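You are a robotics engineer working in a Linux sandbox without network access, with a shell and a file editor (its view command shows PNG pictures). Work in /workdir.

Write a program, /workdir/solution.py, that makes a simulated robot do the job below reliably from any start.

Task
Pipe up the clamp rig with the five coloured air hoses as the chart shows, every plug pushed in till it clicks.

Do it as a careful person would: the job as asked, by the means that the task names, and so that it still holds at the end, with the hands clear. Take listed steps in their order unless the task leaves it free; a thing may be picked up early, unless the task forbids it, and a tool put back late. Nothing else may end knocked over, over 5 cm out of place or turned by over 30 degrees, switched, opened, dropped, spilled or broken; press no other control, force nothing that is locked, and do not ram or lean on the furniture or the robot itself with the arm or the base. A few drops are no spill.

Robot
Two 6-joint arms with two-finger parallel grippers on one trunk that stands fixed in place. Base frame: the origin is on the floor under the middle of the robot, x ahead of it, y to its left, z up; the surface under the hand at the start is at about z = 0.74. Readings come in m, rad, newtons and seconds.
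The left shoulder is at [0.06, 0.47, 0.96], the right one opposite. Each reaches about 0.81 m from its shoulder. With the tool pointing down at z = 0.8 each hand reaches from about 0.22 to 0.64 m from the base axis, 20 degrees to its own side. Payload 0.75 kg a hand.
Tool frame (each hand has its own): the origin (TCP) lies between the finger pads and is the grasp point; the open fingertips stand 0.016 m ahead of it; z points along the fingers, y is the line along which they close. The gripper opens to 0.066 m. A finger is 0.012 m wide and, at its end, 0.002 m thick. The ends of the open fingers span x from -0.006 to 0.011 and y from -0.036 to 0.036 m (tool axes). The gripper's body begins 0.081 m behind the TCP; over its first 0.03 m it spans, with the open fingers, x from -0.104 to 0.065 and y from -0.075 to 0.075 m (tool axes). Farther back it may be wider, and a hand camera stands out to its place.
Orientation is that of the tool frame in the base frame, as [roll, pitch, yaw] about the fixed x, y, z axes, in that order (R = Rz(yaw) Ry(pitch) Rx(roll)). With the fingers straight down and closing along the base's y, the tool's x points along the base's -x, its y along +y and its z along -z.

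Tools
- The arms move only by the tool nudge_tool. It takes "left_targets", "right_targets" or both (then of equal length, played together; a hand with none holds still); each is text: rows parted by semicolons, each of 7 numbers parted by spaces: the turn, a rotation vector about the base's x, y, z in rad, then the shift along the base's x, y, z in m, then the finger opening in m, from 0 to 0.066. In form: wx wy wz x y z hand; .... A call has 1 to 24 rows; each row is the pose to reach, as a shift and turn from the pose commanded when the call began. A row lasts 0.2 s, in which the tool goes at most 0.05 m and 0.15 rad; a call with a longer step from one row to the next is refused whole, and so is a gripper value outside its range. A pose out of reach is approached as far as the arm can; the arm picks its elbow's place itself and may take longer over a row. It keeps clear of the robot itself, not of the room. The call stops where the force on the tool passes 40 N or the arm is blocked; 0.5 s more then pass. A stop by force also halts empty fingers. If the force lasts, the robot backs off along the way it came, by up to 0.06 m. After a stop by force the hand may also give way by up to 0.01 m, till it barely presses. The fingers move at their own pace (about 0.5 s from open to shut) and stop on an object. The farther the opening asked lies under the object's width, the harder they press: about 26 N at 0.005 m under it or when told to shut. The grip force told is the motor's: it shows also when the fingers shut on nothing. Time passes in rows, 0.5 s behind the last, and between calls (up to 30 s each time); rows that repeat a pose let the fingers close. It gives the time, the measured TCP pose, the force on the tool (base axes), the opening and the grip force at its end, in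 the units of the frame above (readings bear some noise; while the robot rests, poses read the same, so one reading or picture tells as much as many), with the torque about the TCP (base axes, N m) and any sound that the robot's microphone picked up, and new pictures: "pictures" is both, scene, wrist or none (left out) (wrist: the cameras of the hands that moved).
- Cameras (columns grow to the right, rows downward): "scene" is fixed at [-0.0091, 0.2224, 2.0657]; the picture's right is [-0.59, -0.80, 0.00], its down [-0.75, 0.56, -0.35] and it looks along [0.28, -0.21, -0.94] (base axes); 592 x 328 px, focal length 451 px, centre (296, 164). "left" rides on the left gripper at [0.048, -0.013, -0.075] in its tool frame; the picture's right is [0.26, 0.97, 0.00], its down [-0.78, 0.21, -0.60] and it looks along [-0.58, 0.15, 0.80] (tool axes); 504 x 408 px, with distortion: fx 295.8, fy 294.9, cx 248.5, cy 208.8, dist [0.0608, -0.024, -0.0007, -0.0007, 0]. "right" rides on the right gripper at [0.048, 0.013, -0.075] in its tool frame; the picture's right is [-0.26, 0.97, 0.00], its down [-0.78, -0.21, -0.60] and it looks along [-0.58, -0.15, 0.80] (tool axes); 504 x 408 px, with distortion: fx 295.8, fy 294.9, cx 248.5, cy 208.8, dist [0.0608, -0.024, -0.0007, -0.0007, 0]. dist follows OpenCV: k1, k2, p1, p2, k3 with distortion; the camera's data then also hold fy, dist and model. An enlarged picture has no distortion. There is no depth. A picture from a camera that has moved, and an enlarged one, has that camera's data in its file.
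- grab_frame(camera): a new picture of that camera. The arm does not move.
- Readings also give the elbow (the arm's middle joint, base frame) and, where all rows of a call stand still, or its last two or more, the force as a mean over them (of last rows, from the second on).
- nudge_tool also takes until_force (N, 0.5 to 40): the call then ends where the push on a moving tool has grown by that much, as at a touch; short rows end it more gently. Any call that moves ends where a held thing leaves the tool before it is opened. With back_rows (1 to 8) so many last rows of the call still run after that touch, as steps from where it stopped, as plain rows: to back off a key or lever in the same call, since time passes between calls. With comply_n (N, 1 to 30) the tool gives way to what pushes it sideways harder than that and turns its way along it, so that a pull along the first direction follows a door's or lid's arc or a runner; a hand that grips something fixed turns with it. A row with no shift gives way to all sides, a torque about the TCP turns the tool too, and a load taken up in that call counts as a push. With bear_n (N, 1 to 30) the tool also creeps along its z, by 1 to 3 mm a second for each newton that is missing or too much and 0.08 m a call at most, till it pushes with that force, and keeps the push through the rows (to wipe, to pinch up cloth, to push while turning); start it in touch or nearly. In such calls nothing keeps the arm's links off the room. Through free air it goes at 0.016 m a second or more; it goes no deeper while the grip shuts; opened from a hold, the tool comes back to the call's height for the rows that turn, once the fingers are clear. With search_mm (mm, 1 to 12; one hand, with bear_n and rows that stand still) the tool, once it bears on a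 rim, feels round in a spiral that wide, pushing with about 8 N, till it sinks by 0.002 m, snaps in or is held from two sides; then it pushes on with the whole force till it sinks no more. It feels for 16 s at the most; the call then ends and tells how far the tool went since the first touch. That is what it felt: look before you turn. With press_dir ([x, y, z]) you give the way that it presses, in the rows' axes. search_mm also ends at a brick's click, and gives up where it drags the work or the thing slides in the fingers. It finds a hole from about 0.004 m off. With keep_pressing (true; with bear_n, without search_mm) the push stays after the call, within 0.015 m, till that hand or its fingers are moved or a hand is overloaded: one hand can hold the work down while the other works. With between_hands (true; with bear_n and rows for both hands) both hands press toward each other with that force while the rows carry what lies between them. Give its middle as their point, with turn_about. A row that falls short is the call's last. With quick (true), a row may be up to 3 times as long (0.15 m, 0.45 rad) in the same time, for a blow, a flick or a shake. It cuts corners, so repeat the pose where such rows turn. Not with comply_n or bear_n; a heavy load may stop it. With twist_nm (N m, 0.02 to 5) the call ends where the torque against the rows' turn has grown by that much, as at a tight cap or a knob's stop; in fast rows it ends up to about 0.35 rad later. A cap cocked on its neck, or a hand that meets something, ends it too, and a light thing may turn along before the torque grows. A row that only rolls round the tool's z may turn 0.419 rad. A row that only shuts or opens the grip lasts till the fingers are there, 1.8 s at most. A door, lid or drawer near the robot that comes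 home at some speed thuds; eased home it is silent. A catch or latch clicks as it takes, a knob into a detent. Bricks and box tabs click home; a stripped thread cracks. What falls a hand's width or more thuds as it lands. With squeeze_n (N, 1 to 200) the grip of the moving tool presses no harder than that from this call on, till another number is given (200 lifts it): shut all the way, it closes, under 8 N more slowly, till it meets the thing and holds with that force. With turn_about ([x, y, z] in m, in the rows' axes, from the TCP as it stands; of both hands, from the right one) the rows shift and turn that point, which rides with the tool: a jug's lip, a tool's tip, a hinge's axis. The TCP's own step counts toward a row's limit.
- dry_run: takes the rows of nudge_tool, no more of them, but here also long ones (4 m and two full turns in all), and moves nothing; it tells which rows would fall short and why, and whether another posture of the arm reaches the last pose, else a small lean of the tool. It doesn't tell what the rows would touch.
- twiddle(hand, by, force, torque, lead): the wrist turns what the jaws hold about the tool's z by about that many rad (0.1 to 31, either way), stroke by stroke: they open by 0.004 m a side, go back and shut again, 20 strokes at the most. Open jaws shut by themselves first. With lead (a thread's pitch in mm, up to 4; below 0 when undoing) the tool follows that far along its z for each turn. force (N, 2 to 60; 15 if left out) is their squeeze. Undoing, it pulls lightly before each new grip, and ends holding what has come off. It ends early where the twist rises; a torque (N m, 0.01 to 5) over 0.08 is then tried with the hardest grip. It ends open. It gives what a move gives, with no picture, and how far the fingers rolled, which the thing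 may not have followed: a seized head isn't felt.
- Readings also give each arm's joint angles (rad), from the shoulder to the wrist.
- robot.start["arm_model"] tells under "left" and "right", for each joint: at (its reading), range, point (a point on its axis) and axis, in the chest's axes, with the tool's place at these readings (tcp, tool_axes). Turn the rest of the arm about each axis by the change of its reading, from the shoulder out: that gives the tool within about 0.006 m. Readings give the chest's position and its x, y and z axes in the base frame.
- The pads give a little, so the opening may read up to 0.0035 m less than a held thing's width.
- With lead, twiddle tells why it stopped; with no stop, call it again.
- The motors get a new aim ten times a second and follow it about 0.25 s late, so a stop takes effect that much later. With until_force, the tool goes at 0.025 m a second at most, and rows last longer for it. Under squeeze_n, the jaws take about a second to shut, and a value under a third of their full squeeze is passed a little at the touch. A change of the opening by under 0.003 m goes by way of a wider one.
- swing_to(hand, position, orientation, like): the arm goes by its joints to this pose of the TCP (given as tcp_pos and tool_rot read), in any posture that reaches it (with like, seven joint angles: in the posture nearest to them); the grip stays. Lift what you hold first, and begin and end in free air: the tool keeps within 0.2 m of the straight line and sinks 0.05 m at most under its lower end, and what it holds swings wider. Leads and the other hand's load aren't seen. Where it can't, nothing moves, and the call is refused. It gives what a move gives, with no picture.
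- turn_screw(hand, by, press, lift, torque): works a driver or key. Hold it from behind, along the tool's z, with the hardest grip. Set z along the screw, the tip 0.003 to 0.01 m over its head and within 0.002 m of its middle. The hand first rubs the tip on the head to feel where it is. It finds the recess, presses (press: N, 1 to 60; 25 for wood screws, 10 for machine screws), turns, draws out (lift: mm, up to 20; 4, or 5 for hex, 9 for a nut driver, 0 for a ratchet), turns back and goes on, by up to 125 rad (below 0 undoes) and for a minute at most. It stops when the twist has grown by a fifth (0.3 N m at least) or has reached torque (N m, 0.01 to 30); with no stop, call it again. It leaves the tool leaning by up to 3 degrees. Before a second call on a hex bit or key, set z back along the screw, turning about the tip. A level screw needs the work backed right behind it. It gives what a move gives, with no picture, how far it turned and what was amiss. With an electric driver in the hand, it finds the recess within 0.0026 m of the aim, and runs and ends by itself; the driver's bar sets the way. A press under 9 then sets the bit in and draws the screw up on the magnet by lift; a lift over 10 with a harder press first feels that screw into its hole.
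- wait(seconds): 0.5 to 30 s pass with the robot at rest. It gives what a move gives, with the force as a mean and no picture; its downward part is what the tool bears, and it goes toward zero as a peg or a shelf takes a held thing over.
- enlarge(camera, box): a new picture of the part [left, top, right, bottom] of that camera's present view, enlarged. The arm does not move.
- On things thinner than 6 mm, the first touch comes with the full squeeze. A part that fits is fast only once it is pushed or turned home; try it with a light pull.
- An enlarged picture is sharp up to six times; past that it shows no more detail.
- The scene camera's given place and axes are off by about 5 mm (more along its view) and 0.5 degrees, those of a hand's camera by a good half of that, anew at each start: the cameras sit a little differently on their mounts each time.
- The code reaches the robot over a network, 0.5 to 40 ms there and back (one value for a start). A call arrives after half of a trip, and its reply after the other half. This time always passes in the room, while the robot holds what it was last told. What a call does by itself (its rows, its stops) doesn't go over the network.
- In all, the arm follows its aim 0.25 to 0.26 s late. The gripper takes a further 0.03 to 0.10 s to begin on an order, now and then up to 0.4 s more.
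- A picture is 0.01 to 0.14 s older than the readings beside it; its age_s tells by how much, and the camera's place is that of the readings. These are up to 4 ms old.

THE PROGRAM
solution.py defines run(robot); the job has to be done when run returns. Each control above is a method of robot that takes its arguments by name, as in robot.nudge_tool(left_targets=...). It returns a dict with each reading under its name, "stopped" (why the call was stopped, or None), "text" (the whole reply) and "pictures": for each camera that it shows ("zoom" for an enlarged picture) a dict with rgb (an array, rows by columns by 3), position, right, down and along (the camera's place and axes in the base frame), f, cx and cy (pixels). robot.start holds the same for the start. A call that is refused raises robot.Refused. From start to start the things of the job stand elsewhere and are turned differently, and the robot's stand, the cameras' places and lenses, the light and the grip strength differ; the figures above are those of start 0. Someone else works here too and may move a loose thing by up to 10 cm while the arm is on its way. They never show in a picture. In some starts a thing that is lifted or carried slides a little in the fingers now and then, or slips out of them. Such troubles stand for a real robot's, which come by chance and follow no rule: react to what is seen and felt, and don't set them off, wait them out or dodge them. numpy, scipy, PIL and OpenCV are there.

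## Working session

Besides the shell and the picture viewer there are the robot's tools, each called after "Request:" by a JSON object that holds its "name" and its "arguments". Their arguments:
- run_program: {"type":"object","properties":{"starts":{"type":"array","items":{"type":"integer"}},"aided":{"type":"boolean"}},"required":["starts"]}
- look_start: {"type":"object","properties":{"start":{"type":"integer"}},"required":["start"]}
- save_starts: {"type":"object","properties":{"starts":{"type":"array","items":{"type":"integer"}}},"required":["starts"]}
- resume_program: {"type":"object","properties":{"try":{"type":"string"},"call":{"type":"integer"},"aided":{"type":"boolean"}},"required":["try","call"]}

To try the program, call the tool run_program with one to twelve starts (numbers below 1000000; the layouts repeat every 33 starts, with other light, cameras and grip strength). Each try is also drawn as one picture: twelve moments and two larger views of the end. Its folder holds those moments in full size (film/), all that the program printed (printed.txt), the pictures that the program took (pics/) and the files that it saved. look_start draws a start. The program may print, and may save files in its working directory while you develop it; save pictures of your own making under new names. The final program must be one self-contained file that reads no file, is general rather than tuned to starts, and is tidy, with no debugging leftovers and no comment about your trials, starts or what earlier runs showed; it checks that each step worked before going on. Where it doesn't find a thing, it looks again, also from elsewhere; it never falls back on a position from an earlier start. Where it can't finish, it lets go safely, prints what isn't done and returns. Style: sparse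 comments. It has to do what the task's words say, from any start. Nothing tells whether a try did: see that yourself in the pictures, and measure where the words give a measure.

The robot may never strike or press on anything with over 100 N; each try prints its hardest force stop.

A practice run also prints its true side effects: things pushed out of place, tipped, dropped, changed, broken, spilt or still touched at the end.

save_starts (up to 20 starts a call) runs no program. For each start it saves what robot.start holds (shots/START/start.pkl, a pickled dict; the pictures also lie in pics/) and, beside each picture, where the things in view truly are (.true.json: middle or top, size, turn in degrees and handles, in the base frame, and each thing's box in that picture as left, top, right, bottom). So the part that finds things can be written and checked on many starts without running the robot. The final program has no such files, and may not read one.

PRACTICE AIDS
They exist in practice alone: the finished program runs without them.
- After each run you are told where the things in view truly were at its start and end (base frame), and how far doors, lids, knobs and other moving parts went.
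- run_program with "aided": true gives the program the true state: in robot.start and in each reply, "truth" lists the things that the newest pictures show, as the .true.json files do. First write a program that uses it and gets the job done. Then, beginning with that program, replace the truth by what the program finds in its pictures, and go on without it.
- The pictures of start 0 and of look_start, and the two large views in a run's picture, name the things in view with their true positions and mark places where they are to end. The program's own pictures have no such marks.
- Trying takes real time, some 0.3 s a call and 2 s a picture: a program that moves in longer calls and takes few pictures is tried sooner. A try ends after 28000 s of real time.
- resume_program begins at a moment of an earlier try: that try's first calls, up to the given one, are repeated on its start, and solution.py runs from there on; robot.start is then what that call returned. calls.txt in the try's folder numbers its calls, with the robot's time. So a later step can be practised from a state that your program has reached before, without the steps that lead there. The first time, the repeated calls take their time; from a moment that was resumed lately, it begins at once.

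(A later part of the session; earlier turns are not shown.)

```bash
cd /workdir; cat src/a_geom.py src/c_motion.py
```

```text
"""Pipes up the clamp rig: five air hoses, ten push-in plugs."""
import contextlib
import copy
import itertools

import cv2
import numpy as np
from scipy.optimize import least_squares, nnls
from scipy.spatial.distance import cdist
from scipy.spatial.transform import Rotation

# ---------------------------------------------------------------- geometry

HANDS = ("left", "right")
UP = np.array([0.0, 0.0, 1.0])
TABLE = 0.74
PORT_Z = TABLE + 0.052

# Sockets in the rig's own frame: origin at port 2, x away from the robot.
PORTS = {name: np.array(mm) / 1000.0 for name, mm in {
    "S": (0, 180, 10), "P": (0, 96, 0), "1": (0, 48, 0), "2": (0, 0, 0), "3": (0, -48, 0), "4": (0, -96, 0),
    "A": (-108, 122, 0), "B": (-108, 68, 0), "C": (-108, -23, 0), "D": (-108, -77, 0)}.items()}
SOCKETS = np.array(list(PORTS.values()))


def unit(v):
    v = np.asarray(v, float)
    return v / (np.linalg.norm(v, axis=-1, keepdims=True) + 1e-12)


def norm(v):
    return float(np.linalg.norm(v))


def turn(vector):
    return cv2.Rodrigues(np.asarray(vector, float))[0]


def turn_of(R):
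    return Rotation.from_matrix(R).as_rotvec()


def rot_z(a):
    c, s = np.cos(a), np.sin(a)
    return np.array([[c, -s, 0], [s, c, 0], [0, 0, 1.0]])


def rot_y(a):
    c, s = np.cos(a), np.sin(a)
    return np.array([[c, 0, s], [0, 1.0, 0], [-s, 0, c]])


def heading(a):
    return np.array([np.cos(a), np.sin(a), 0.0])


def angle_between(a, b):
    return float(np.arccos(np.clip(unit(a) @ unit(b), -1, 1)))


def frame(z, x_hint):
    z = unit(z)
    x = unit(x_hint - z * (z @ x_hint))
    return np.column_stack([x, np.cross(z, x), z])


# ---------------------------------------------------------------- arm model

MIRROR = {"left": -1, "right": 1}
UPPER_ARM, FOREARM, HAND, KNEE = 0.30594, 0.3, 0.1997, 0.1974
Q_LOW = np.array([-3.054, -1.815, 0.035, -3.054, -1.832, -3.054])
Q_HIGH = np.array([3.054, 1.2217, 3.106, 3.054, 2.199, 3.054])


def shoulder(hand):
    return np.array([0.06, -0.47 * MIRROR[hand], 0.96])


def chain(hand, q):
    """Elbow, wrist, tool point and tool axes at these joint angles."""
    s = MIRROR[hand]
    base = rot_z(s * q[0])
    elbow = shoulder(hand) + UPPER_ARM * (base @ rot_y(q[1] + KNEE))[:, 2]
    fore = base @ rot_y(q[1] + q[2])
    wrist = elbow + FOREARM * fore[:, 2]
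    R = fore @ rot_z(s * q[3]) @ rot_y(q[4]) @ rot_z(s * q[5])
    return elbow, wrist, wrist + HAND * R[:, 2], R


def fk(hand, q):
    return chain(hand, q)[2:]


def ik(hand, p, R, margin=0.06, slack=0.008):
    """Joint angles for a tool pose, elbow up and wrist unflipped; None if out of range."""
    s = MIRROR[hand]
    w = p - HAND * R[:, 2] - shoulder(hand)
    r = np.hypot(w[0], w[1])
    d = np.hypot(r, w[2])
    if not 0.1 < d < UPPER_ARM + FOREARM - slack:
        return None
    azimuth = np.arctan2(w[1], w[0])
    t1 = np.arctan2(r, w[2]) - np.arccos(min(1.0, (d * d + UPPER_ARM ** 2 - FOREARM ** 2) / (2 * d * UPPER_ARM)))
    t2 = np.arctan2(r - UPPER_ARM * np.sin(t1), w[2] - UPPER_ARM * np.cos(t1))
    M = (rot_z(azimuth) @ rot_y(t2)).T @ R
    q = np.array([s * azimuth, t1 - KNEE, t2 - t1 + KNEE, s * np.arctan2(M[1, 2], M[0, 2]),
                  np.arccos(np.clip(M[2, 2], -1, 1)), s * np.arctan2(M[2, 1], -M[2, 0])])
    return q if np.all(q > Q_LOW + margin) and np.all(q < Q_HIGH - margin) else None


def jacobian(hand, q):
    p, R = fk(hand, q)
    moved = [fk(hand, q + 1e-5 * e) for e in np.eye(6)]
    return np.array([np.r_[p1 - p, (R1 @ R.T)[[2, 0, 1], [1, 2, 0]]] for p1, R1 in moved]).T / 1e-5


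# ---------------------------------------------------------------- moving

WIDE = 0.066
HOLD_RANGE = 0.0105, 0.0195
JOINT_STIFFNESS = np.array([43.0, 230, 227, 10, 37, 10])


class Halt(Exception):
    """A step didn't work out."""


class NoWay(Halt):
    """A move wasn't begun, as no free way was found."""


class BadGrip(Halt):
    """The plug sits in this arm's fingers in a way that is of no use."""

    def __init__(self, arm, why):
        super().__init__(f"the plug in the {arm.hand} hand {why}")
        self.arm = arm


class Arm:
    """One arm. Its joints stick within a band round their command; the band is learnt and made up for."""

    def __init__(self, station, hand):
        self.station, self.hand = station, hand
        self.band = np.array([0.002, 0.017, 0.010, 0.007, 0.004, 0.007])
        self.sag = np.array([0.0, -0.014, 0.0, 0.0, -0.012, 0.0])
        self.way = np.zeros(6)
        self.opening = min(WIDE, self.width)
        self.command = self.read() + self.sag
        self.held = None

    def reading(self, name):
        return self.station.state[f"{self.hand}_{name}"]

    @property
    def width(self):
        return self.reading("width")

    @property
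    def error(self):
        return self.station.cal.error[self.hand]

    def read(self):
        q = np.array(self.reading("joint angles"))[[0, 1, 3, 4, 5, 6]]
        R = Rotation.from_euler("xyz", self.reading("tool_rot")).as_matrix()
        exact = ik(self.hand, np.array(self.reading("tcp_pos")), R, -0.1, 0.0)
        return exact if exact is not None and q[4] > 0.2 and norm(exact - q) < 0.05 else q

    def pose_at(self, q):
        p, R = fk(self.hand, q + self.error[:6])
        return p + R @ self.error[12:], R

    def pose(self):
        return self.pose_at(self.read())

    @property
    def tip(self):
        return self.held.placed(*self.pose()).at(TIP)

    def solve(self, p, R, margin=0.06, slack=0.008):
        """The joint readings at which the fingers truly have this pose."""
        q = ik(self.hand, p - R @ self.error[12:], R, -0.1, slack)
        if q is None:
            return None
        q = q - self.error[:6]
        return q if np.all(q > Q_LOW + margin) and np.all(q < Q_HIGH - margin) else None

    def reach(self, p, R):
        q = self.solve(p, R, 0.02, 0.003)
        if q is None:
            raise NoWay(f"the {self.hand} arm can't reach that far")
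        return q

    def line(self, p, R, step=0.02, start=None):
        """Joint waypoints of a straight move; None if part of it is out of reach."""
        p0, R0 = self.pose() if start is None else start
        spin = turn_of(R @ R0.T)
        n = max(1, int(np.ceil(max(norm(p - p0) / step, norm(spin) / (step * 5)))))
        path = [self.solve(p0 + (p - p0) * k / n, turn(spin * k / n) @ R0, 0.01, 0.002) for k in range(1, n + 1)]
        return None if any(q is None for q in path) else path

    def commands(self, path):
        """Commands that lead the joints along this path in spite of their stickiness, and how each ends up loaded."""
        q = self.read()
        load = np.clip((self.command - q - self.sag) / self.band, -1, 1)
        out = []
        for goal in path:
            load = np.clip(load + (goal - q) / 0.0012, -1, 1) * (np.abs(goal - q) > 1e-6)
            q = goal
            out.append(goal + self.sag + load * self.band)
        return out

    def learn(self, before, path):
        q = self.read()
        lag = self.command - q
        last = path[-1] - (path[-2] if len(path) > 1 else before)
        moved = (np.abs(last) > 0.002) & ((q - before) * last > 0) & (np.abs(q - before) > 0.0015)
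        self.way = np.sign(last) * moved
        self.sag = np.where(moved, lag - np.sign(last) * self.band, np.clip(self.sag, lag - self.band, lag + self.band))

    def rebase(self):
        """Sets the robot's aim outright, so that it is known again."""
        self.command = self.read() + self.sag
        p, R = fk(self.hand, self.command)
        with contextlib.suppress(Halt):
            self.station.act("swing_to", hand=self.hand, position=p.tolist(), like=list(self.reading("joint angles")),
                             orientation=Rotation.from_matrix(R).as_euler("xyz").tolist())

    def follow(self, path, opening=None):
        return self.station.follow({self: path}, {self: opening})

    def move(self, p, R=None, opening=None, step=0.02):
        path = self.line(p, self.pose()[1] if R is None else R, step)
        if path is None:
            raise Halt(f"the {self.hand} arm can't reach that far")
        return self.follow(path, opening)

    def close_in(self, p, R):
        """Goes on to a pose close ahead by steps in which no joint turns back; returns by how much it is missed."""
        weights = np.array([1, 1, 1, 0.03, 0.03, 0.03])
        for share in (0.6, 0.9, 0.9):
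            p1, R1 = self.pose()
            if norm(p - p1) < 0.0012:
                break
            J = weights[:, None] * jacobian(self.hand, self.read() + self.error[:6]) * self.way
            goal = share * weights * np.r_[p - p1, turn_of(R @ R1.T)]
            steps = nnls(np.vstack([J, 0.01 * np.eye(6)]), np.r_[goal, np.zeros(6)])[0]
            self.station.play({self: [self.command + self.way * steps]})
        return norm(p - self.pose()[0])

    def stay(self, opening, rows=2, **options):
        self.opening = opening
        return self.station.act("nudge_tool", **{f"{self.hand}_targets": ";".join([f"0 0 0 0 0 0 {opening:.4f}"] * rows)}, **options)

    def check_grip(self):
        if not HOLD_RANGE[0] < self.width < HOLD_RANGE[1]:
            raise BadGrip(self, "is not held")

    def sight(self, q=None):
        """What the camera covers at these joint angles, without a new picture."""
        view = copy.copy(self.lens)
        view.q, view.key = self.read() if q is None else q, None
        return view

    def look(self, at=None, zoom=1.0):
        """A picture from this hand; with zoom, an enlargement round the point `at`."""
        station = self.station
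        if zoom > 1:
            whole = self.sight()
            half = whole.size / zoom / 2
            middle = np.clip(whole.project(at), half, whole.size - half)
            box = [int(x) for x in (*(middle - half), *(middle + half))]
            pic = station.act("enlarge", camera=self.hand, box=box)["pictures"]["zoom"]
        else:
            pic = station.act("grab_frame", camera=self.hand)["pictures"][self.hand]
        return View(station.cal, self.hand, pic, self.read(), self.width, station.gain[self.hand])

    def aimed(self, eye, target, up, pitch=0.0):
        """The tool pose that puts the camera at `eye`, with `target` that far (rad) above the picture's middle."""
        offset, C = self.station.cal.mount[self.hand]
        W = frame(target - eye, np.cross(target - eye, up))
        W = turn(-pitch * W[:, 0]) @ W
        R = W @ C.T
        return eye - R @ offset, R


class Station:
    """The robot with what is known of it."""

    def __init__(self, robot):
        self.robot, self.state = robot, robot.start
        self.clicked = self.popped = False
        self.cal = Calibration()
        self.gain = {hand: np.ones(3, np.float32) for hand in HANDS}
        self.arms = {hand: Arm(self, hand) for hand in HANDS}
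        for hand, arm in self.arms.items():
            pic = robot.start["pictures"].get(hand) or self.act("grab_frame", camera=hand)["pictures"][hand]
            arm.lens = View(self.cal, hand, pic, arm.read(), arm.width)

    def act(self, name, **arguments):
        try:
            reply = getattr(self.robot, name)(**arguments)
        except self.robot.Refused as refusal:
            raise Halt(f"{name} was refused: {refusal}") from None
        if "left_tcp_pos" in reply:
            self.state = reply
        heard = reply.get("heard") or ""
        self.clicked, self.popped = self.clicked or "snap" in heard, self.popped or "pop" in heard
        return reply

    def rebase(self):
        for arm in self.arms.values():
            arm.rebase()

    def follow(self, paths, openings=None):
        """Leads one or both arms along joint paths."""
        before = {arm: arm.read() for arm in paths}
        for arm, opening in (openings or {}).items():
            arm.opening = arm.opening if opening is None else opening
        reply = self.play({arm: arm.commands(path) for arm, path in paths.items()})
        for arm, path in paths.items():
            arm.learn(before[arm], path)
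        return reply

    def play(self, paths):
        """Sends joint commands as rows of tool poses."""
        count = max(len(path) for path in paths.values())
        tracks = {arm: np.array([arm.command, *path]) for arm, path in paths.items()}

        def at(arm, s):
            track = tracks[arm]
            x = s * (len(track) - 1)
            i = min(int(x), len(track) - 2)
            return track[i] + (x - i) * (track[i + 1] - track[i])

        def cut(s0, s1):
            ends = [(fk(arm.hand, at(arm, s0)), fk(arm.hand, at(arm, s1))) for arm in paths]
            rows = max(max(norm(a[0] - b[0]) / 0.047, norm(turn_of(a[1] @ b[1].T)) / 0.14) for a, b in ends)
            rows = max(rows, *(np.abs(at(arm, s1) - at(arm, s0)).max() / 0.25 for arm in paths))
            stops = np.linspace(s0, s1, int(rows) + 2)
            return [s1] if rows < 1 else [s for a, b in zip(stops, stops[1:]) for s in cut(a, b)]

        marks = [s for k in range(count) for s in cut(k / count, (k + 1) / count)]
        for first in range(0, len(marks), 24):
            chunk, targets = marks[first:first + 24], {}
            for arm in paths:
                p0, R0 = fk(arm.hand, arm.command)
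                poses = [fk(arm.hand, at(arm, s)) for s in chunk]
                targets[f"{arm.hand}_targets"] = ";".join(
                    " ".join(f"{x:.5f}" for x in (*turn_of(R @ R0.T), *(p - p0), arm.opening)) for p, R in poses)
            reply = self.act("nudge_tool", **targets)
            if reply["stopped"]:
                self.rebase()
                raise Halt(f"a move was stopped: {reply['stopped']}")
            for arm in paths:
                arm.command = at(arm, chunk[-1])
        return reply


def joint_line(q0, q1, step=0.12):
    n = int(np.abs(q1 - q0).max() / step) + 1
    return [q0 + (q1 - q0) * k / n for k in range(1, n + 1)]
```

```bash
cd /workdir; cat src/d_plugs.py
```

```text
# ---------------------------------------------------------------- finding plugs

PAINT = {"red": (198, 70, 65), "blue": (60, 113, 218), "yellow": (222, 184, 56), "green": (65, 155, 90),
         "white": (238, 232, 225)}

# A plug along its axis, from its middle toward the tip (m), and its radii.
TIP, NUT, TAIL, BOOT = 0.020, -0.0015, -0.020, -0.0278
TIP_R, STEM_R, BODY_R, BOOT_R, HOSE_R = 0.0025, 0.00365, 0.0073, 0.00465, 0.003


class Plug:
    def __init__(self, centre, axis, score=0.0):
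        self.centre, self.axis, self.score = np.asarray(centre, float), unit(axis), score

    def at(self, along):
        return self.centre + along * self.axis

    def placed(self, p, R):
        """From the frame with this pose to the room's."""
        return Plug(p + R @ self.centre, R @ self.axis, self.score)

    def within(self, p, R):
        return Plug((self.centre - p) @ R, self.axis @ R, self.score)


def tone(rgb):
    """Log brightness and two numbers for the hue, scaled so that 1 is a plain difference."""
    rgb = np.asarray(rgb, np.float32)
    top = rgb.max(-1) + 12
    r, g, b = np.moveaxis(rgb, -1, 0)
    return np.stack([np.log(top) / 0.3, (r - (g + b) / 2) / top / 0.16, 0.866 * (g - b) / top / 0.16], -1)


def paint(tones, colour):
    """How well these tones fit a hose colour, 0 to 1."""
    hue = tone(PAINT[colour])[1:]
    if colour == "white":
        return np.exp(-((tones[..., 1:] - hue) ** 2).sum(-1) / 1.2) * np.clip((tones[..., 0] - 13.6) / 1.5, 0, 1)
    along = tones[..., 1:] @ hue / (hue @ hue)
    across = tones[..., 1:] @ [-hue[1], hue[0]] / (hue @ hue) / np.maximum(along, 0.1)
    return np.clip(along * 1.6 - 0.25, 0, 1) * np.exp(-(across / 0.24) ** 2)


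def tones_of(view):
    if view.tones is None:
        view.tones = tone(cv2.GaussianBlur(view.rgb, (0, 0), 0.6))
    return view.tones


def facing(centres, axes, eye):
    """For each plug: its axis, its side, its front toward the eye, and the axis as the eye sees it."""
    sight = unit(eye - centres)
    side = unit(np.cross(axes, sight))
    return np.stack([axes, side, np.cross(side, axes), np.cross(sight, side)], -2)


def patches():
    def row(along, across, radius=0.0):
        return [(t, a, np.sqrt(max(radius ** 2 - a * a, 0)), 0) for t in along for a in across]

    groups = {"body": row((-0.005, -0.011, -0.017), (-0.004, 0, 0.004), BODY_R),
              "beside": row((-0.006, -0.016), (-0.0105, 0.0105)) + row((-0.025,), (-0.008, 0.008)),
              "boot": row((-0.024,), (-0.002, 0.002), 0.0035), "nut": row((0.003,), (-0.005, 0, 0.005), BODY_R),
              "hose": row((-0.033,), (0,))}
    ends = np.cumsum([len(g) for g in groups.values()])
    return np.concatenate(list(groups.values())), {k: slice(e - len(g), e) for (k, g), e in zip(groups.items(), ends)}


def outline():
    """Stretches of a plug's outline: points, outward normals, weights, and what lies inside."""
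    k = np.linspace(0, 1, 5)[:, None]
    stretches = []
    for t0, r0, t1, r1, weight, kind in ((-0.004, BODY_R, -0.010, BODY_R, 1.0, "body"), (-0.012, BODY_R, -0.018, BODY_R, 1.0, "body"),
                                         (-0.022, 0.00425, -0.0265, 0.00355, 0.6, "boot"), (0.011, STEM_R, 0.016, STEM_R, 0.7, "steel")):
        for s in (-1, 1):
            stretches.append(((1 - k) * [t0, s * r0, 0, 0] + k * [t1, s * r1, 0, 0], 0 * k + [0, s, 0, 0], weight, kind))
    for t, r, a0, a1, way, kind in ((NUT, BODY_R, 0.6, 1.4, 1, "paint"), (NUT, BODY_R, 1.74, 2.54, 1, "paint"),
                                    (TAIL, BOOT_R, 0.9, 2.24, -1, "paint"), (BOOT, HOSE_R, 0.9, 2.24, 1, "paint"),
                                    (TIP, TIP_R, 0.9, 2.24, 1, "steel")):
        a = a0 + k * (a1 - a0)
        stretches.append((np.c_[0 * k + t, r * np.cos(a), r * np.sin(a), 0 * k], 0 * k + [0, 0, 0, way], 0.8 if t == TIP else 1.0, kind))
    return [np.array(x) for x in zip(*stretches)]


PATCHES, PATCH = patches()
EDGES, EDGE_NORMALS, EDGE_WEIGHTS, EDGE_KINDS = outline()
TAIL_EDGE, TIP_EDGE = 10, 12


def contrast(inner, outer, colour):
    """How strongly each stretch of the outline stands out in the way it should."""
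    step = (inner - outer) / (np.maximum(inner, outer).max(-1, keepdims=True) + 25)
    hue = unit(np.ones(3) if colour == "white" else PAINT[colour] - np.mean(PAINT[colour]))
    painted, plain = step @ hue * (1.0 if colour == "white" else 1.7), np.linalg.norm(step, axis=-1)
    body = plain if colour == "white" else painted
    return np.select([EDGE_KINDS == "paint", EDGE_KINDS == "body", EDGE_KINDS == "boot"], [painted, body, -1.7 * step.mean(-1)], plain)


def edge_points(view, centres, axes):
    basis = facing(centres, axes, view.eye)[:, None]
    points = centres[:, None, None] + EDGES @ basis
    ahead = ((view.eye - centres) * axes).sum(-1)[:, None, None]
    points[:, TAIL_EDGE] += (ahead > TAIL) * (BODY_R - BOOT_R) * basis[:, :, 2]
    points[:, TIP_EDGE] -= (ahead > TIP) * 2 * EDGES[TIP_EDGE, :, 2:3] * basis[:, :, 2]
    return points, EDGE_NORMALS @ basis


def patch_score(view, colour, centres, axes):
    """How much the areas where these plugs would lie look like a plug, about 0 to 1."""
    pixels = view.project(centres[:, None] + PATCHES @ facing(centres, axes, view.eye))
    tones = sample(tones_of(view), pixels)
    body = tones[:, PATCH["body"]].mean(1)
    alike = np.exp(-0.5 * (((tones - body[:, None]) * [0.8, 1, 1]) ** 2).sum(-1))
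    part = {name: alike[:, at].mean(1) for name, at in PATCH.items()}
    boot = tones[:, PATCH["boot"]].mean(1)
    black = np.clip((15.2 - boot[:, 0]) / 1.5, 0, 1) * np.linalg.norm((body - boot)[:, 1:], axis=1)
    dark = np.clip(np.maximum(body[:, 0] - boot[:, 0], black) / 2.5, 0, 1)
    shape = part["body"] * (0.3 + 0.7 * dark) * (1 - 0.6 * part["beside"]) * (1 - 0.6 * part["nut"]) * (0.7 + 0.3 * part["hose"])
    return paint(body, colour) * shape * view.inside(pixels[:, PATCH["body"]]).all(1)


def edge_score(view, colour, centres, axes, spread):
    points, normals = edge_points(view, centres, axes)
    spread = max(spread, 0.9 * np.median(view.depth(centres)) / view.f[0])
    inner, outer = (view.sample(points + way * spread * normals).mean(2) for way in (-1, 1))
    return np.tanh(np.maximum(contrast(inner, outer, colour), 0) ** 0.7 * 1.5) @ EDGE_WEIGHTS / EDGE_WEIGHTS.sum()


def plug_score(views, colour, centres, axes, spread=None):
    scores = np.array([patch_score(v, colour, centres, axes) for v in views])
    if spread:
        scores = np.sqrt(scores) * np.array([edge_score(v, colour, centres, axes, spread) for v in views])
    return scores.mean(0)


def improve(views, colour, plug, shift=0.003, swing=0.2, rounds=12, count=220):
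    """The best-looking pose near this one, by a narrowing random search."""
    rng = np.random.default_rng(0)
    across = frame(plug.axis, plug.axis[[1, 2, 0]] + [0.3, -0.2, 0.1])[:, :2].T
    middle = plug.at(-0.011)
    mean, cov = np.zeros(5), np.diag(np.array([shift] * 3 + [swing] * 2) ** 2)
    for k in range(rounds):
        x = np.vstack([mean, rng.multivariate_normal(mean, cov, count)])
        axes = unit(plug.axis + x[:, 3:] @ across)
        centres = middle + x[:, :3] + 0.011 * axes
        score = plug_score(views, colour, centres, axes, max(0.0005, 0.0018 * 0.8 ** k))
        best = x[np.argsort(-score)[:count // 8]]
        cov = 0.3 * cov + 0.7 * (best - mean).T @ (best - mean) / len(best)
        mean = best.mean(0)
    i = score.argmax()
    return Plug(centres[i], axes[i], score[i])


def polish(views, colour, plug, prior=None):
    """Least-squares fit of the outline to the nearest edges; `prior` gives further residuals for a plug."""
    for reach in (0.0012, 0.0007):
        sights = []
        for view in views:
            points, normals = (x[0] for x in edge_points(view, plug.centre[None], plug.axis[None]))
            pixel = view.depth(plug.centre) / view.f[0]
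            if pixel <= 0:
                continue
            step = max(0.0001, pixel / 2)
            offsets = np.arange(-int(max(reach / step, 4)) - 2, int(max(reach / step, 4)) + 3) * step
            profile = view.sample(points + offsets[:, None, None, None] * normals).mean(2)
            level = profile.max(-1, keepdims=True)
            slope = contrast(profile[:-4], profile[4:], colour)
            slope *= (np.maximum(level[:-4], level[4:])[..., 0] + 25) / (level.mean(0)[:, 0] + 25)
            weighted = slope * np.exp(-0.5 * (offsets[2:-2, None] / offsets[-3]) ** 2)
            for j, i in enumerate(weighted.argmax(0)):
                if 0 < i < len(slope) - 1 and slope[i, j] > 0.03 and view.inside(view.project(points[j])).all():
                    found = offsets[i + 2] + step * peak_offset(slope[i - 1:i + 2, j])
                    at = view.project(points[j] + found * normals[j])
                    way = unit(view.project(points[j] + (found + pixel) * normals[j]) - at)
                    sigma = (0.3 + 0.00006 / pixel) * (1 + 0.08 / slope[i, j]) / EDGE_WEIGHTS[j]
                    sights.append((view, j, at, way / sigma, pixel))
        start, across = plug, frame(plug.axis, plug.axis[[1, 2, 0]] + [0.3, -0.2, 0.1])[:, :2].T

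        def moved(x):
            return Plug(start.centre + x[:3], start.axis + x[3:5] @ across, start.score)

        def residuals(x):
            p, out = moved(x), [x[:3] / 0.004, x[3:5] / 0.15, x[5:] / 0.0002]
            for view, swell in zip(views, x[5:]):
                points, normals = (e[0] for e in edge_points(view, p.centre[None], p.axis[None]))
                points[:4] += swell * normals[:4]
                pixels = view.project(points)
                out.append([((pixels[j] - at) * way).sum(1).mean() for v, j, at, way, _ in sights if v is view])
            return np.concatenate(out + ([prior(p)] if prior else []))

        plug = moved(least_squares(residuals, np.zeros(5 + len(views)), loss="cauchy", f_scale=1.5,
                                   x_scale=[0.001] * 3 + [0.03] * 2 + [0.0002] * len(views), max_nfev=15).x)
    return plug


def find_held(view, colour, held):
    """The plug between the pads, in the tool's frame. It is sought near their middle plane, round where it was last."""
    p, R = view.pose()[2:]
    start = np.r_[held.at(-0.011) * [1, 0, 1], np.arctan2(held.axis[0], held.axis[2])]

    def poses(x):
        axes = np.c_[np.sin(x[:, 3]), 0 * x[:, 3], np.cos(x[:, 3])] @ R.T
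        return p + x[:, :3] @ R.T + 0.011 * axes, axes

    def rate(x, spread):
        centres, axes = poses(x)
        tones = sample(tones_of(view), view.project(centres[:, None] + PATCHES[PATCH["body"]] @ facing(centres, axes, view.eye)))
        score = edge_score(view, colour, centres, axes, spread) * np.sqrt(paint(tones, colour).mean(1))
        return score - 0.02 * np.linalg.norm((x - start) / [0.01, 0.0012, 0.01, 0.4], axis=1)

    steps = np.array([0.002, 0.0007, 0.002, 0.12])
    x = start + np.mgrid[-7:8, 0:1, -6:7, -6:7].reshape(4, -1).T * steps
    for k in range(6):
        score = rate(x, max(0.0004, 0.0015 * 0.7 ** k))
        best = x[np.argsort(-score)[:60 if k < 2 else 16]]
        x = best[:, None] + np.mgrid[-1:2, -1:2, -1:2, -1:2].reshape(4, -1).T * steps * 0.75 ** k * [0.5, 1, 1, 0.5]
        x = np.unique(x.reshape(-1, 4).round(6), axis=0)
    centres, axes = poses(best[:1])
    plug = Plug(centres[0], axes[0], score.max())
    return polish([view], colour, plug, lambda a: [(a.at(-0.011) - p) @ R[:, 1] / 0.001, a.axis @ R[:, 1] / 0.02]).within(p, R)


def anchors(view, colour, depth, count=10):
    """Pixels that may be the middle of a plug's body or of its boot, each with that place along the plug."""
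    tones, scale = tones_of(view), view.f[0] / depth
    painted = paint(tones, colour).astype(np.float32)

    def blob(image, radius):
        return cv2.GaussianBlur(image, (0, 0), radius * scale) - cv2.GaussianBlur(image, (0, 0), 2.2 * radius * scale)

    near = cv2.GaussianBlur(painted, (0, 0), 0.008 * scale)
    bodies = blob(painted * tones[..., 0] if colour == "white" else painted, 0.0048)
    for response, along in ((bodies, -0.011), (np.minimum(-blob(tones[..., 0], 0.0025), 1.5) * near, -0.024)):
        size = int(0.012 * scale) | 1
        v, u = np.nonzero((response == cv2.dilate(response, np.ones((size, size)))) & (response > 0.03))
        for i in np.argsort(-response[v, u])[:count * (4 if colour == "white" else 1)]:
            yield np.array([u[i], v[i]], float), along


def find_plugs(views, colour, low, high, keep=4):
    """The plugs of this colour that the pictures show in the box from `low` to `high`, the clearest first."""
    low, high = np.asarray(low, float), np.asarray(high, float)
    leads = []
    angles = np.linspace(0, 2 * np.pi, 30, endpoint=False)
    for view in views:
        depth = np.clip(view.depth((low + high) / 2), 0.09, 0.4)
        for pixel, along in anchors(view, colour, depth):
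            ray = view.rays([pixel])[0]
            points = view.eye + np.arange(0.06, 0.6, 0.003)[:, None] * ray
            points = points[np.all((points > low) & (points < high), axis=1)]
            if not len(points):
                continue
            x, y, _ = frame(ray, view.pose()[1][:, 0]).T
            flat = np.cos(angles)[:, None] * x + np.sin(angles)[:, None] * y
            tries = np.array([(p, unit(f + t * ray), f) for p in points[np.linspace(0, len(points) - 1, 3).astype(int)]
                              for f in flat for t in (-0.7, 0.0, 0.7)])
            score = patch_score(view, colour, tries[:, 0] - along * tries[:, 1], tries[:, 1])
            leads.append((score.max(), points, tries[score.argmax(), 2], ray, along))
    rough = []
    for _, points, flat, ray, along in sorted(leads, key=lambda lead: -lead[0])[:8 * keep]:
        axes = np.tile([unit(flat + t * ray) for t in np.tan(np.linspace(-1.0, 1.0, 9))], (len(points), 1))
        centres = np.repeat(points, 9, axis=0) - along * axes
        score = plug_score(views, colour, centres, axes, 0.002)
        rough.append(Plug(centres[score.argmax()], axes[score.argmax()], score.max()))
    plugs = distinct([improve(views, colour, plug) for plug in distinct(rough, 0.007)[:keep]])
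    return [plug for plug in plugs if plug.score > 0.15]


def distinct(plugs, gap=0.012):
    kept = []
    for plug in sorted(plugs, key=lambda p: -p.score):
        if all(norm(plug.at(-0.011) - other.at(-0.011)) > gap for other in kept):
            kept.append(plug)
    return kept


def trace_hose(views, colour, plug, count=11, step=0.015):
    """Points along the hose that leaves a plug, as two pictures show it."""
    bends = np.mgrid[-3:4, -3:4].reshape(2, -1).T * 0.13
    paths, ways, scores = plug.at(BOOT)[None, None], -plug.axis[None], np.zeros(1)
    for _ in range(count):
        across = unit(np.cross(ways, views[0].eye - plug.centre))
        ways = unit(ways[:, None] + bends @ np.stack([across, np.cross(ways, across)], 1)).reshape(-1, 3)
        paths = np.repeat(paths, len(bends), axis=0)
        scores = (scores[:, None] - 1.5 * (bends ** 2).sum(1)).ravel()
        points = paths[:, -1] + np.array([0.33, 0.67, 1])[:, None, None] * step * ways
        for view in views:
            aside = 2.2 * HOSE_R * unit(np.cross(ways, points - view.eye))
            middle, left, right = (sample(tones_of(view), view.project(points + k * aside)) for k in (0, -1, 1))
            ridge = np.sqrt(np.maximum(((middle - left) * (middle - right)).sum(-1), 0))
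            scores += (np.tanh(3 * ridge) * (0.3 + 0.7 * paint(middle, colour))).mean(0)
        best = np.argsort(-scores)[:60]
        paths, ways, scores = np.concatenate([paths[best], points[-1, best, None]], 1), ways[best], scores[best]
    return paths[0]
```

```bash
cd /workdir; cat src/e_plan.py src/f_survey.py
```

```text
# ---------------------------------------------------------------- planning

# The rig's parts in its own frame (mm, from corner to corner).
RIG_PARTS = np.array([[(-37, -118, -40), (18, 119, 0)], [(-139, 46, -40), (-94, 144, 0)], [(-139, -99, -40), (-94, 0, 0)],
                      [(-36, 156, -40), (18, 204, 10)], [(-158, -143, -52), (41, 214, -40)], [(18, -100, -40), (43, 100, -2)],
                      [(-129, -143, -40), (-105, 190, -8)], [(18, 165, -52), (110, 195, 0)]]) / 1000
PLATFORM = np.array([[(-0.5, -0.6, 0.0), (0.18, 0.6, 0.825)]])
HOSE_LENGTH = 0.33
GRIP_AT = -0.0105
RELEASE = 0.025
SLANT = np.radians(50)
DOWN = np.diag([-1.0, 1.0, -1.0])


def park_pose(hand):
    return np.array([0.30, -0.40 * MIRROR[hand], 1.06]), DOWN


def lattice(xs, ys, zs):
    return np.array(list(itertools.product(xs, ys, zs)), float) / 1000


HAND_BODY = np.vstack([lattice((-30, 0, 30), range(-75, 76, 25), (-81, -110)), lattice((48, 65), (-22, 0, 22), (-68, -95)),
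                       lattice((-97, -65), (-25, 0, 25), (-98,)), lattice((-104, -70), (-25, 25), (-118, -150)),
                       lattice((-35, 35), (-40, 40), (-150, -200))])


def finger_points(opening):
    return np.array([(x, side * y, 0.016 - back) for back in (0, 0.012, 0.026, 0.042, 0.06, 0.08) for side in (-1, 1)
                     for x in (-0.0021 - 0.33 * min(back, 0.06), 0.0079 + 0.22 * min(back, 0.06))
                     for y in (opening / 2, opening / 2 + 0.002 + 0.42 * min(back, 0.06))])


def body(arm, q, opening=None):
    """Balls that cover an arm from the elbow on: middles and radii."""
    elbow, wrist, p, R = chain(arm.hand, q + arm.error[:6])
    local = np.vstack([finger_points(max(arm.opening, 0.015) if opening is None else opening), HAND_BODY])
    forearm = np.linspace(elbow, wrist, 7)
    return (np.vstack([p + (local + arm.error[12:]) @ R.T, forearm]),
            np.r_[np.clip(0.08 * (0.016 - local[:, 2]), 0, 0.006), np.full(len(forearm), 0.04)])


def box_gap(points, boxes):
    over = np.maximum(boxes[:, 0] - points[:, None], points[:, None] - boxes[:, 1])
    return (np.linalg.norm(np.maximum(over, 0), axis=-1) + np.minimum(over.max(-1), 0)).min(1)


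def ball_gap(a, b):
    return float((cdist(a[0], b[0]) - a[1][:, None] - b[1]).min())


def grasp_pose(plug, side, slant, depth=0.011):
    """The tool pose for gripping a plug from this side, the fingers slanting toward its tip."""
    side = unit(side - plug.axis * (side @ plug.axis))
    R = frame(plug.axis * np.cos(slant) - side * np.sin(slant), plug.axis)
    return plug.at(GRIP_AT) - R @ [0.003, 0, depth], R


def upright_pose(held, tip, lean):
    """The tool pose that stands a held plug tip down at this point, the hand leaning toward the bearing `lean`."""
    R = frame(-UP, -heading(lean)) @ frame(held.axis, UP).T
    return tip - R @ held.at(TIP), R


def nominal_hold(slant=SLANT):
    axis = np.array([np.sin(slant), 0, np.cos(slant)])
    return Plug([0.003, 0, 0.010] - GRIP_AT * axis, axis)


def ahead(points, p, R):
    """How far these points are in front of a hand that holds a plug upright, and how far above the plug."""
    local = (points - p) @ R - [0.003, 0, 0.008]
    return local @ [-np.cos(SLANT), 0, np.sin(SLANT)], local @ [-np.sin(SLANT), 0, -np.cos(SLANT)]


def awkward(hand, q):
    """A cost for postures near a straight wrist, a straight elbow or a joint's end."""
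    ends = np.minimum(q - Q_LOW, Q_HIGH - q).min()
    return 8 * max(0, 0.4 - q[4]) + 3 * max(0, 0.6 - q[2]) + 5 * max(0, 0.25 - ends)


class Room:
    """What the arms have to keep clear of, and the ways round it."""

    def __init__(self, station):
        self.station, self.cal = station, station.cal
        self.seated = {}
        self.chart = None
        self.hose = None

    @property
    def anchor(self):
        """Where the hose being worked on leaves the rig, if one end of it is in."""
        ports = [name for name, colour in self.seated.items() if colour == self.hose]
        return self.cal.port(ports[0]) + 0.04 * UP if len(ports) == 1 else None

    def gap(self, balls):
        """The least distance to anything hard."""
        points, radii = balls
        gaps = np.minimum(points[:, 2] - TABLE, box_gap(points, PLATFORM))
        if self.cal.rig is not None:
            local = (points - self.cal.to_world(np.zeros(3))) @ rot_z(self.cal.rig[2])
            plugs = [[PORTS[name] - [0.007, 0.007, 0], PORTS[name] + [0.007, 0.007, 0.034]] for name in self.seated]
            gaps = np.minimum(gaps, box_gap(local, np.array([*RIG_PARTS, *plugs])))
        if self.chart is not None:
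            gaps = np.minimum(gaps, self.chart.gap(points))
        return float((gaps - radii).min())

    def arches(self):
        """Points along the hoses that are plugged in at both ends."""
        points = [np.array([[0, 0, 9.0]])]
        s = np.linspace(0, np.pi, 15)[:, None]
        for a, b in itertools.combinations(self.seated, 2):
            if self.seated[a] == self.seated[b]:
                a, b = self.cal.port(a), self.cal.port(b)
                points.append(a + (b - a) * (1 - np.cos(s)) / 2 + UP * (0.036 + (HOSE_LENGTH - 0.5 * norm(b - a)) / 2 * np.sin(s)))
        return np.vstack(points)

    def brush(self, balls):
        """A cost for coming near the hoses on the rig."""
        return float(np.maximum(0.03 - (cdist(balls[0], self.arches()) - balls[1][:, None]).min(0), 0).sum()) * 30

    def leans(self, arm, held, port):
        """The bearings toward which this hand can lean to put a plug in this port, with their costs, best first."""
        socket, options = self.cal.port(port), []
        home = np.arctan2(*(shoulder(arm.hand) - socket)[1::-1])
        for lean in home + np.radians(np.arange(-80, 81, 5)):
            poses = [upright_pose(held, socket + height * UP, lean) for height in (-0.014, 0.05)]
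            qs = [arm.solve(*pose) for pose in poses]
            if any(q is None or q[4] < 0.2 for q in qs):
                continue
            balls = body(arm, qs[0], RELEASE)
            gap = self.gap(balls)
            if gap > -0.004:
                sight = np.linspace(socket, arm.sight(qs[0]).eye, 8)[1:] + 0.008 * UP
                hidden = any(cdist(sight[:, :2], self.cal.port(name)[None, :2]).min() < 0.018 for name in self.seated)
                cost = (max(awkward(arm.hand, q) for q in qs) + self.brush(balls) + 100 * max(0, 0.008 - gap) + 3 * hidden
                        + 0.3 * abs(lean - home))
                options.append((cost, lean))
        return sorted(options)

    def slants(self, arm, ports):
        """The slants of grip with which this hand gets to its port about as well as with any."""
        port = min(ports, key=lambda name: MIRROR[arm.hand] * PORTS[name][1])
        counts = {s: len(self.leans(arm, nominal_hold(np.radians(s)), port)) for s in (44, 50, 56, 63)}
        return [s for s in counts if counts[s] >= min(10, 0.6 * max(counts.values()))]

    def grasps(self, arm, plug, slants, opening=0.026):
        """The ways in which this hand can grip a plug: (cost, side, slant), best first."""
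        plug = Plug(np.maximum(plug.centre, [-1, -1, TABLE + BODY_R]), plug.axis)
        others = [body(other, other.read()) for other in self.station.arms.values() if other is not arm]
        across = frame(plug.axis, UP if abs(plug.axis[2]) < 0.9 else heading(0))
        options = []
        for roll, slant in itertools.product(np.radians(np.arange(0, 360, 10)), np.radians(slants)):
            side = across @ heading(roll)
            p, R = grasp_pose(plug, side, slant)
            qs = [arm.solve(p - back * R[:, 2], R) for back in (0, 0.07)]
            if any(q is None or q[4] < 0.2 for q in qs) or R[2, 2] > 0.1:
                continue
            balls = [body(arm, q, opening) for q in qs]
            gap = min(self.gap((b[0][8:], b[1][8:])) for b in balls)
            apart = min(ball_gap(b, other) for b in balls for other in others)
            if gap > 0 and self.gap(balls[0]) > -0.003 and apart > 0.02:
                cost = (max(awkward(arm.hand, q) for q in qs) + self.brush(balls[0]) + 100 * max(0, 0.006 - gap)
                        + 3 * abs(slant - SLANT) + 2 * (across[2, 0] - side[2]) * across[2, 0] + 20 * max(0, 0.05 - apart))
                options.append((cost, side, slant))
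        return sorted(options, key=lambda option: option[0])

    def grip_depth(self, arm, plug, side, slant):
        """How near to the tool point the plug can be taken without the fingertips touching anything."""
        for depth in (0.006, 0.0085):
            q = arm.solve(*grasp_pose(plug, side, slant, depth))
            if q is not None and self.gap(body(arm, q, 0.028)) > 0.006:
                return depth
        return 0.011

    def resting_places(self, arm):
        """Joint angles for laying the held plug on the table where it is easy to grip, best first."""
        slant = np.clip(np.arctan2(arm.held.axis[0], arm.held.axis[2]), SLANT, np.pi - SLANT)
        options = []
        for x, y, bearing in itertools.product((0.29, 0.33, 0.4), np.arange(-0.4, 0.41, 0.05), np.radians(range(60, 301, 30))):
            plug = Plug([x, y, TABLE + 0.025], heading(bearing))
            qs = [arm.solve(*grasp_pose(plug, UP, s)) for s in (slant, SLANT)]
            tail = plug.centre - (np.array([0.45, -0.3 * MIRROR[arm.hand], TABLE]) if self.anchor is None else self.anchor)
            if all(q is not None and q[4] > 0.2 for q in qs) and 0.1 < norm(tail) < HOSE_LENGTH - 0.08:
                balls = [body(arm, q, 0.028) for q in qs]
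                if min(self.gap(b) for b in balls) > 0.01 and self.gap((plug.centre[None], 0)) > 0.024:
                    cost = sum(awkward(arm.hand, q) + self.brush(b) for q, b in zip(qs, balls))
                    options.append((cost + angle_between(tail, plug.axis), qs[0]))
        return [q for _, q in sorted(options, key=lambda option: option[0])]

    def lifted(self, arm, q, height):
        """The same tool pose higher up, drawn in toward the shoulder as far as need be."""
        p, R = arm.pose_at(q)
        inward = unit((shoulder(arm.hand) - p) * [1, 1, 0])
        for k in range(8):
            high = arm.solve(p + height * UP + 0.02 * k * inward, R)
            if high is not None and high[4] > 0.2:
                return high
        return q

    def travel(self, goals, opening=None, floor=0.0):
        """Takes one or both arms to these joint angles by the best of a few ways; `floor` is the least tool height."""
        arms = self.station.arms.values()
        starts = {arm: arm.read() for arm in arms}
        ends = {**starts, **goals}
        width = {arm: max(arm.opening, opening or 0.015) if arm in goals else None for arm in arms}

        def measure(qs):
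            balls = {arm: body(arm, qs[arm], width[arm]) for arm in arms}
            tied = [arm.pose_at(qs[arm]) for arm in arms if arm.held]
            slack = hook = 1.0
            if len(tied) == 2:
                slack = HOSE_LENGTH - 0.04 - norm(tied[0][0] - tied[1][0])
                # A hose that leads up and back from a hand gets caught on the top of its gripper.
                hook = min(0.08 + np.subtract(*ahead(far[0], *near)) for near, far in (tied, tied[::-1]))
            elif tied and self.anchor is not None:
                slack = HOSE_LENGTH - 0.04 - norm(tied[0][0] - self.anchor)
            return (np.array([min(self.gap(balls[arm]) for arm in goals) - 0.015, ball_gap(*balls.values()) - 0.03, slack, hook,
                              min(arm.pose_at(qs[arm])[0][2] for arm in goals) - floor]),
                    sum(self.brush(balls[arm]) for arm in goals))

        def through(stops):
            stops, way = [starts] + [{**starts, **stop} for stop in stops if stop] + [ends], []
            for a, b in zip(stops, stops[1:]):
                count = int(max(np.abs((b[arm] - a[arm]) * [1.6, 1.6, 1.6, 1, 1, 0.8]).max() for arm in goals) / 0.11) + 1
                way += [{arm: a[arm] + (b[arm] - a[arm]) * (k + 1) / count for arm in arms} for k in range(count)]
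            return way

        def detour(arm, share):
            q = starts[arm] + (ends[arm] - starts[arm]) * np.clip(share + rng.normal(0, 0.15), 0, 1)
            p, R = arm.pose_at(q)
            moved = arm.solve(p + rng.normal([0, -0.02 * MIRROR[arm.hand], 0.03], 0.04), R)
            return q if moved is None or moved[4] < 0.2 else moved

        least = np.minimum(np.minimum(measure(starts)[0], measure(ends)[0]) - 0.003, 0)
        rng = np.random.default_rng(0)
        parked = [None] if any(arm.held for arm in goals) else [None, {a: a.solve(*park_pose(a.hand)) for a in goals}]
        ways = [through([up and {a: self.lifted(a, starts[a], up) for a in goals}, middle,
                         down and {a: self.lifted(a, goals[a], down) for a in goals}])
                for up, down, middle in itertools.product((0, 0.08, 0.18), (0, 0.08, 0.18), parked)]
        best, best_cost = None, np.inf
        for _ in range(6):
            for way in sorted(ways, key=len):
                cost = 0.15 * len(way)
                for qs in way[1::3] + way[2::3] + way[::3]:
                    if cost >= best_cost:
                        break
                    margins, brush = measure(qs)
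                    cost += brush if np.all(margins >= least) else np.inf
                if cost < best_cost:
                    best, best_cost = way, cost
            if best:
                break
            ways = [through([{a: detour(a, share) for a in goals} for share in shares]) for shares in [(0.5,), (0.3, 0.7)] * 40]
        else:
            raise NoWay("there is no free way for the arm")
        self.station.follow({arm: [qs[arm] for qs in best] for arm in goals}, {arm: opening for arm in goals})


# ---------------------------------------------------------------- first look round

def white_balance(views):
    pixels = np.concatenate([v.rgb[::6, ::6].reshape(-1, 3) for v in views])
    level = pixels.mean(1)
    plain = pixels[(level > np.percentile(level, 45)) & (np.ptp(pixels, axis=1) < 0.35 * level)]
    return (150 / np.median(plain, axis=0)).astype(np.float32)


def calibrate(station):
    """Finds the rig, and from pictures of its sockets the errors of both arms and cameras."""
    cal = station.cal
    for arm in station.arms.values():
        arm.move(arm.pose()[0] * [1, 1, 0] + [0, 0, 1.06], opening=WIDE, step=0.04)
        arm.follow(joint_line(arm.read(), arm.solve(*park_pose(arm.hand))))
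        arm.rebase()
    for hand, arm in station.arms.items():
        side, views = -MIRROR[hand], []
        for guess in ([cal.to_world([-0.05, 0.03, 0])] if cal.rig is not None else []) + [
                np.array([x, y, PORT_Z]) for x in (0.46, 0.38, 0.54) for y in (-0.03, 0.08, -0.14)]:
            q = arm.solve(*arm.aimed(guess + [-0.14, 0.06 * side, 0.30], guess, -UP, 0.42))
            if q is None:
                continue
            arm.follow(joint_line(arm.read(), q))
            views.append(arm.look())
            station.gain[hand] = station.gain[hand] * white_balance(views[-1:])
            views[-1].rgb *= white_balance(views[-1:])
            match = match_rig(views[-1])
            if match:
                break
        else:
            raise Halt("the rig wasn't found")
        if cal.rig is None:
            cal.rig = match[0]
        cal.marks.append((views[-1], SOCKETS[match[1]], match[2], 1.0, False))
        cal.fit()
        middle = cal.to_world([-0.05, 0.03, 0])
        for bearing, height, away, roll in ((190, 0.20, 0.13, -1.0), (150, 0.17, 0.19, -0.5), (100, 0.17, 0.19, 0.0),
                                            (120, 0.20, 0.13, 0.9), (170, 0.20, 0.15, 1.1)):
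            eye = middle + away * heading(np.radians(bearing) * side) + height * UP
            q = arm.solve(*arm.aimed(eye, middle, turn(unit(middle - eye) * roll * side) @ -UP, 0.3), 0.1)
            if q is not None and q[4] > 0.2:
                arm.follow(joint_line(arm.read(), q))
                views.append(arm.look())
                match = match_rig(views[-1])
                if match:
                    cal.marks.append((views[-1], SOCKETS[match[1]], match[2], 1.0, False))
                else:
                    note_sockets(views[-1], 0.012)
                cal.fit()
        cal.marks = [m for m in cal.marks if m[0].hand != hand]
        for view in views:
            note_sockets(view)
        note_fingertips(views)
        cal.fit()
        arm.follow(joint_line(arm.read(), arm.solve(*park_pose(hand))))



class Chart:
    """The chart on its easel. Places on it are given in m from its top left corner, rightward and downward."""

    SIZE, LEAN, FOOT = np.array([0.42, 0.297]), np.radians(28.3), TABLE + 0.004
    PANELS = [((16, 56, 296, 276), 0.0), ((25, 85, 62, 142), 0.7), ((90, 85, 275, 142), 0.7),
              ((69, 202, 147, 249), 0.7), ((182, 202, 260, 249), 0.7)]
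    CIRCLES = [0.182, 0.105] - SOCKETS[:, [1, 0]] * [0.77, 1.05]

    def __init__(self, pose):
        self.pose = pose

    @classmethod
    def spots(cls, poses, places):
        up = cls.SIZE[1] - places[:, 1]
        flat = up * np.sin(cls.LEAN) + 1j * (cls.SIZE[0] / 2 - places[:, 0])
        flat = (poses[:, 0] + 1j * poses[:, 1])[:, None] + np.exp(1j * poses[:, 2:]) * flat
        return np.stack([flat.real, flat.imag, 0 * flat.real + cls.FOOT + up * np.cos(cls.LEAN)], -1)

    @classmethod
    def likeness(cls, view, poses, step):
        """How well the picture's light and shade fit the chart at each of these poses."""
        places = np.array(list(itertools.product(np.arange(6, 340, step), np.arange(44, 290, step))), float)
        shade = np.ones(len(places))
        for (u0, v0, u1, v1), level in cls.PANELS:
            shade[np.all((places > (u0, v0)) & (places < (u1, v1)), axis=1)] = level
        keep = (places[:, 0] < 304) | (places[:, 1] > 262)
        places, shade = places[keep] / 1000, shade[keep]
        grey = cv2.medianBlur(np.clip(view.rgb.max(2), 0, 255).astype(np.uint8), 3).astype(np.float32)
        scores = []
        for part in np.array_split(poses, len(poses) // 2000 + 1):
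            pixels = view.project(cls.spots(part, places))
            seen = sample(grey, pixels)
            w = view.inside(pixels) & (seen > 70)
            count = w.sum(1, keepdims=True) + 1e-6
            a, b = (w * (x - (w * x).sum(1, keepdims=True) / count) for x in (seen, shade))
            scores.append((unit(a) * unit(b)).sum(1) * np.minimum(w.mean(1) / 0.7, 1))
        return np.concatenate(scores)

    @classmethod
    def find(cls, view, rig):
        poses = rig + np.array(list(itertools.product(np.arange(0, 0.3, 0.012), np.arange(-0.25, 0.3, 0.012), np.arange(-0.48, 0.5, 0.12))))
        rng, spread = np.random.default_rng(0), np.array([0.008, 0.008, 0.06])
        for k in range(6):
            scores = cls.likeness(view, poses, 7 if k else 19)
            best = poses[np.argsort(-scores)[:12]]
            poses = np.vstack([best, np.repeat(best, 15, axis=0) + rng.normal(size=(180, 3)) * spread * 0.65 ** k])
        return cls(best[0]) if scores.max() > 0.6 else None

    def at(self, places):
        return self.spots(self.pose[None], np.reshape(places, (-1, 2)))[0]

    def gap(self, points):
        local = (points - [*self.pose[:2], self.FOOT]) @ rot_z(self.pose[2]) @ rot_y(self.LEAN)
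        return box_gap(local, np.array([[(-0.012, -self.SIZE[0] / 2, -0.05), (0.2, self.SIZE[0] / 2, self.SIZE[1])]]))

    def read(self, view):
        """The two ports that each colour's line joins; None if the picture leaves any doubt."""
        ring = np.array([r * heading(a)[:2] for a in np.linspace(0, 2 * np.pi, 60) for r in (0.0155, 0.018)])
        pixels = view.project(self.at(self.CIRCLES[:, None] + ring)).reshape(10, -1, 2, 2)
        rgb = sample(view.rgb, pixels)
        paper = np.median(rgb, axis=(1, 2))
        if not view.inside(pixels).all() or np.any(np.percentile(rgb.max(-1), 10, axis=(1, 2)) < 0.4 * paper.max()):
            return None
        tones = tone(rgb * 215 / np.median(paper, axis=0))
        colours = [colour for colour in PAINT if colour != "white"]
        met = np.array([paint(tones, colour).min(2).max(1) for colour in colours])
        names = np.where(met.max(0) > 0.4, np.array(colours)[met.argmax(0)], "white")
        pairs = {colour: [port for port, name in zip(PORTS, names) if name == colour] for colour in PAINT}
        return pairs if all(len(ports) == 2 for ports in pairs.values()) else None
```

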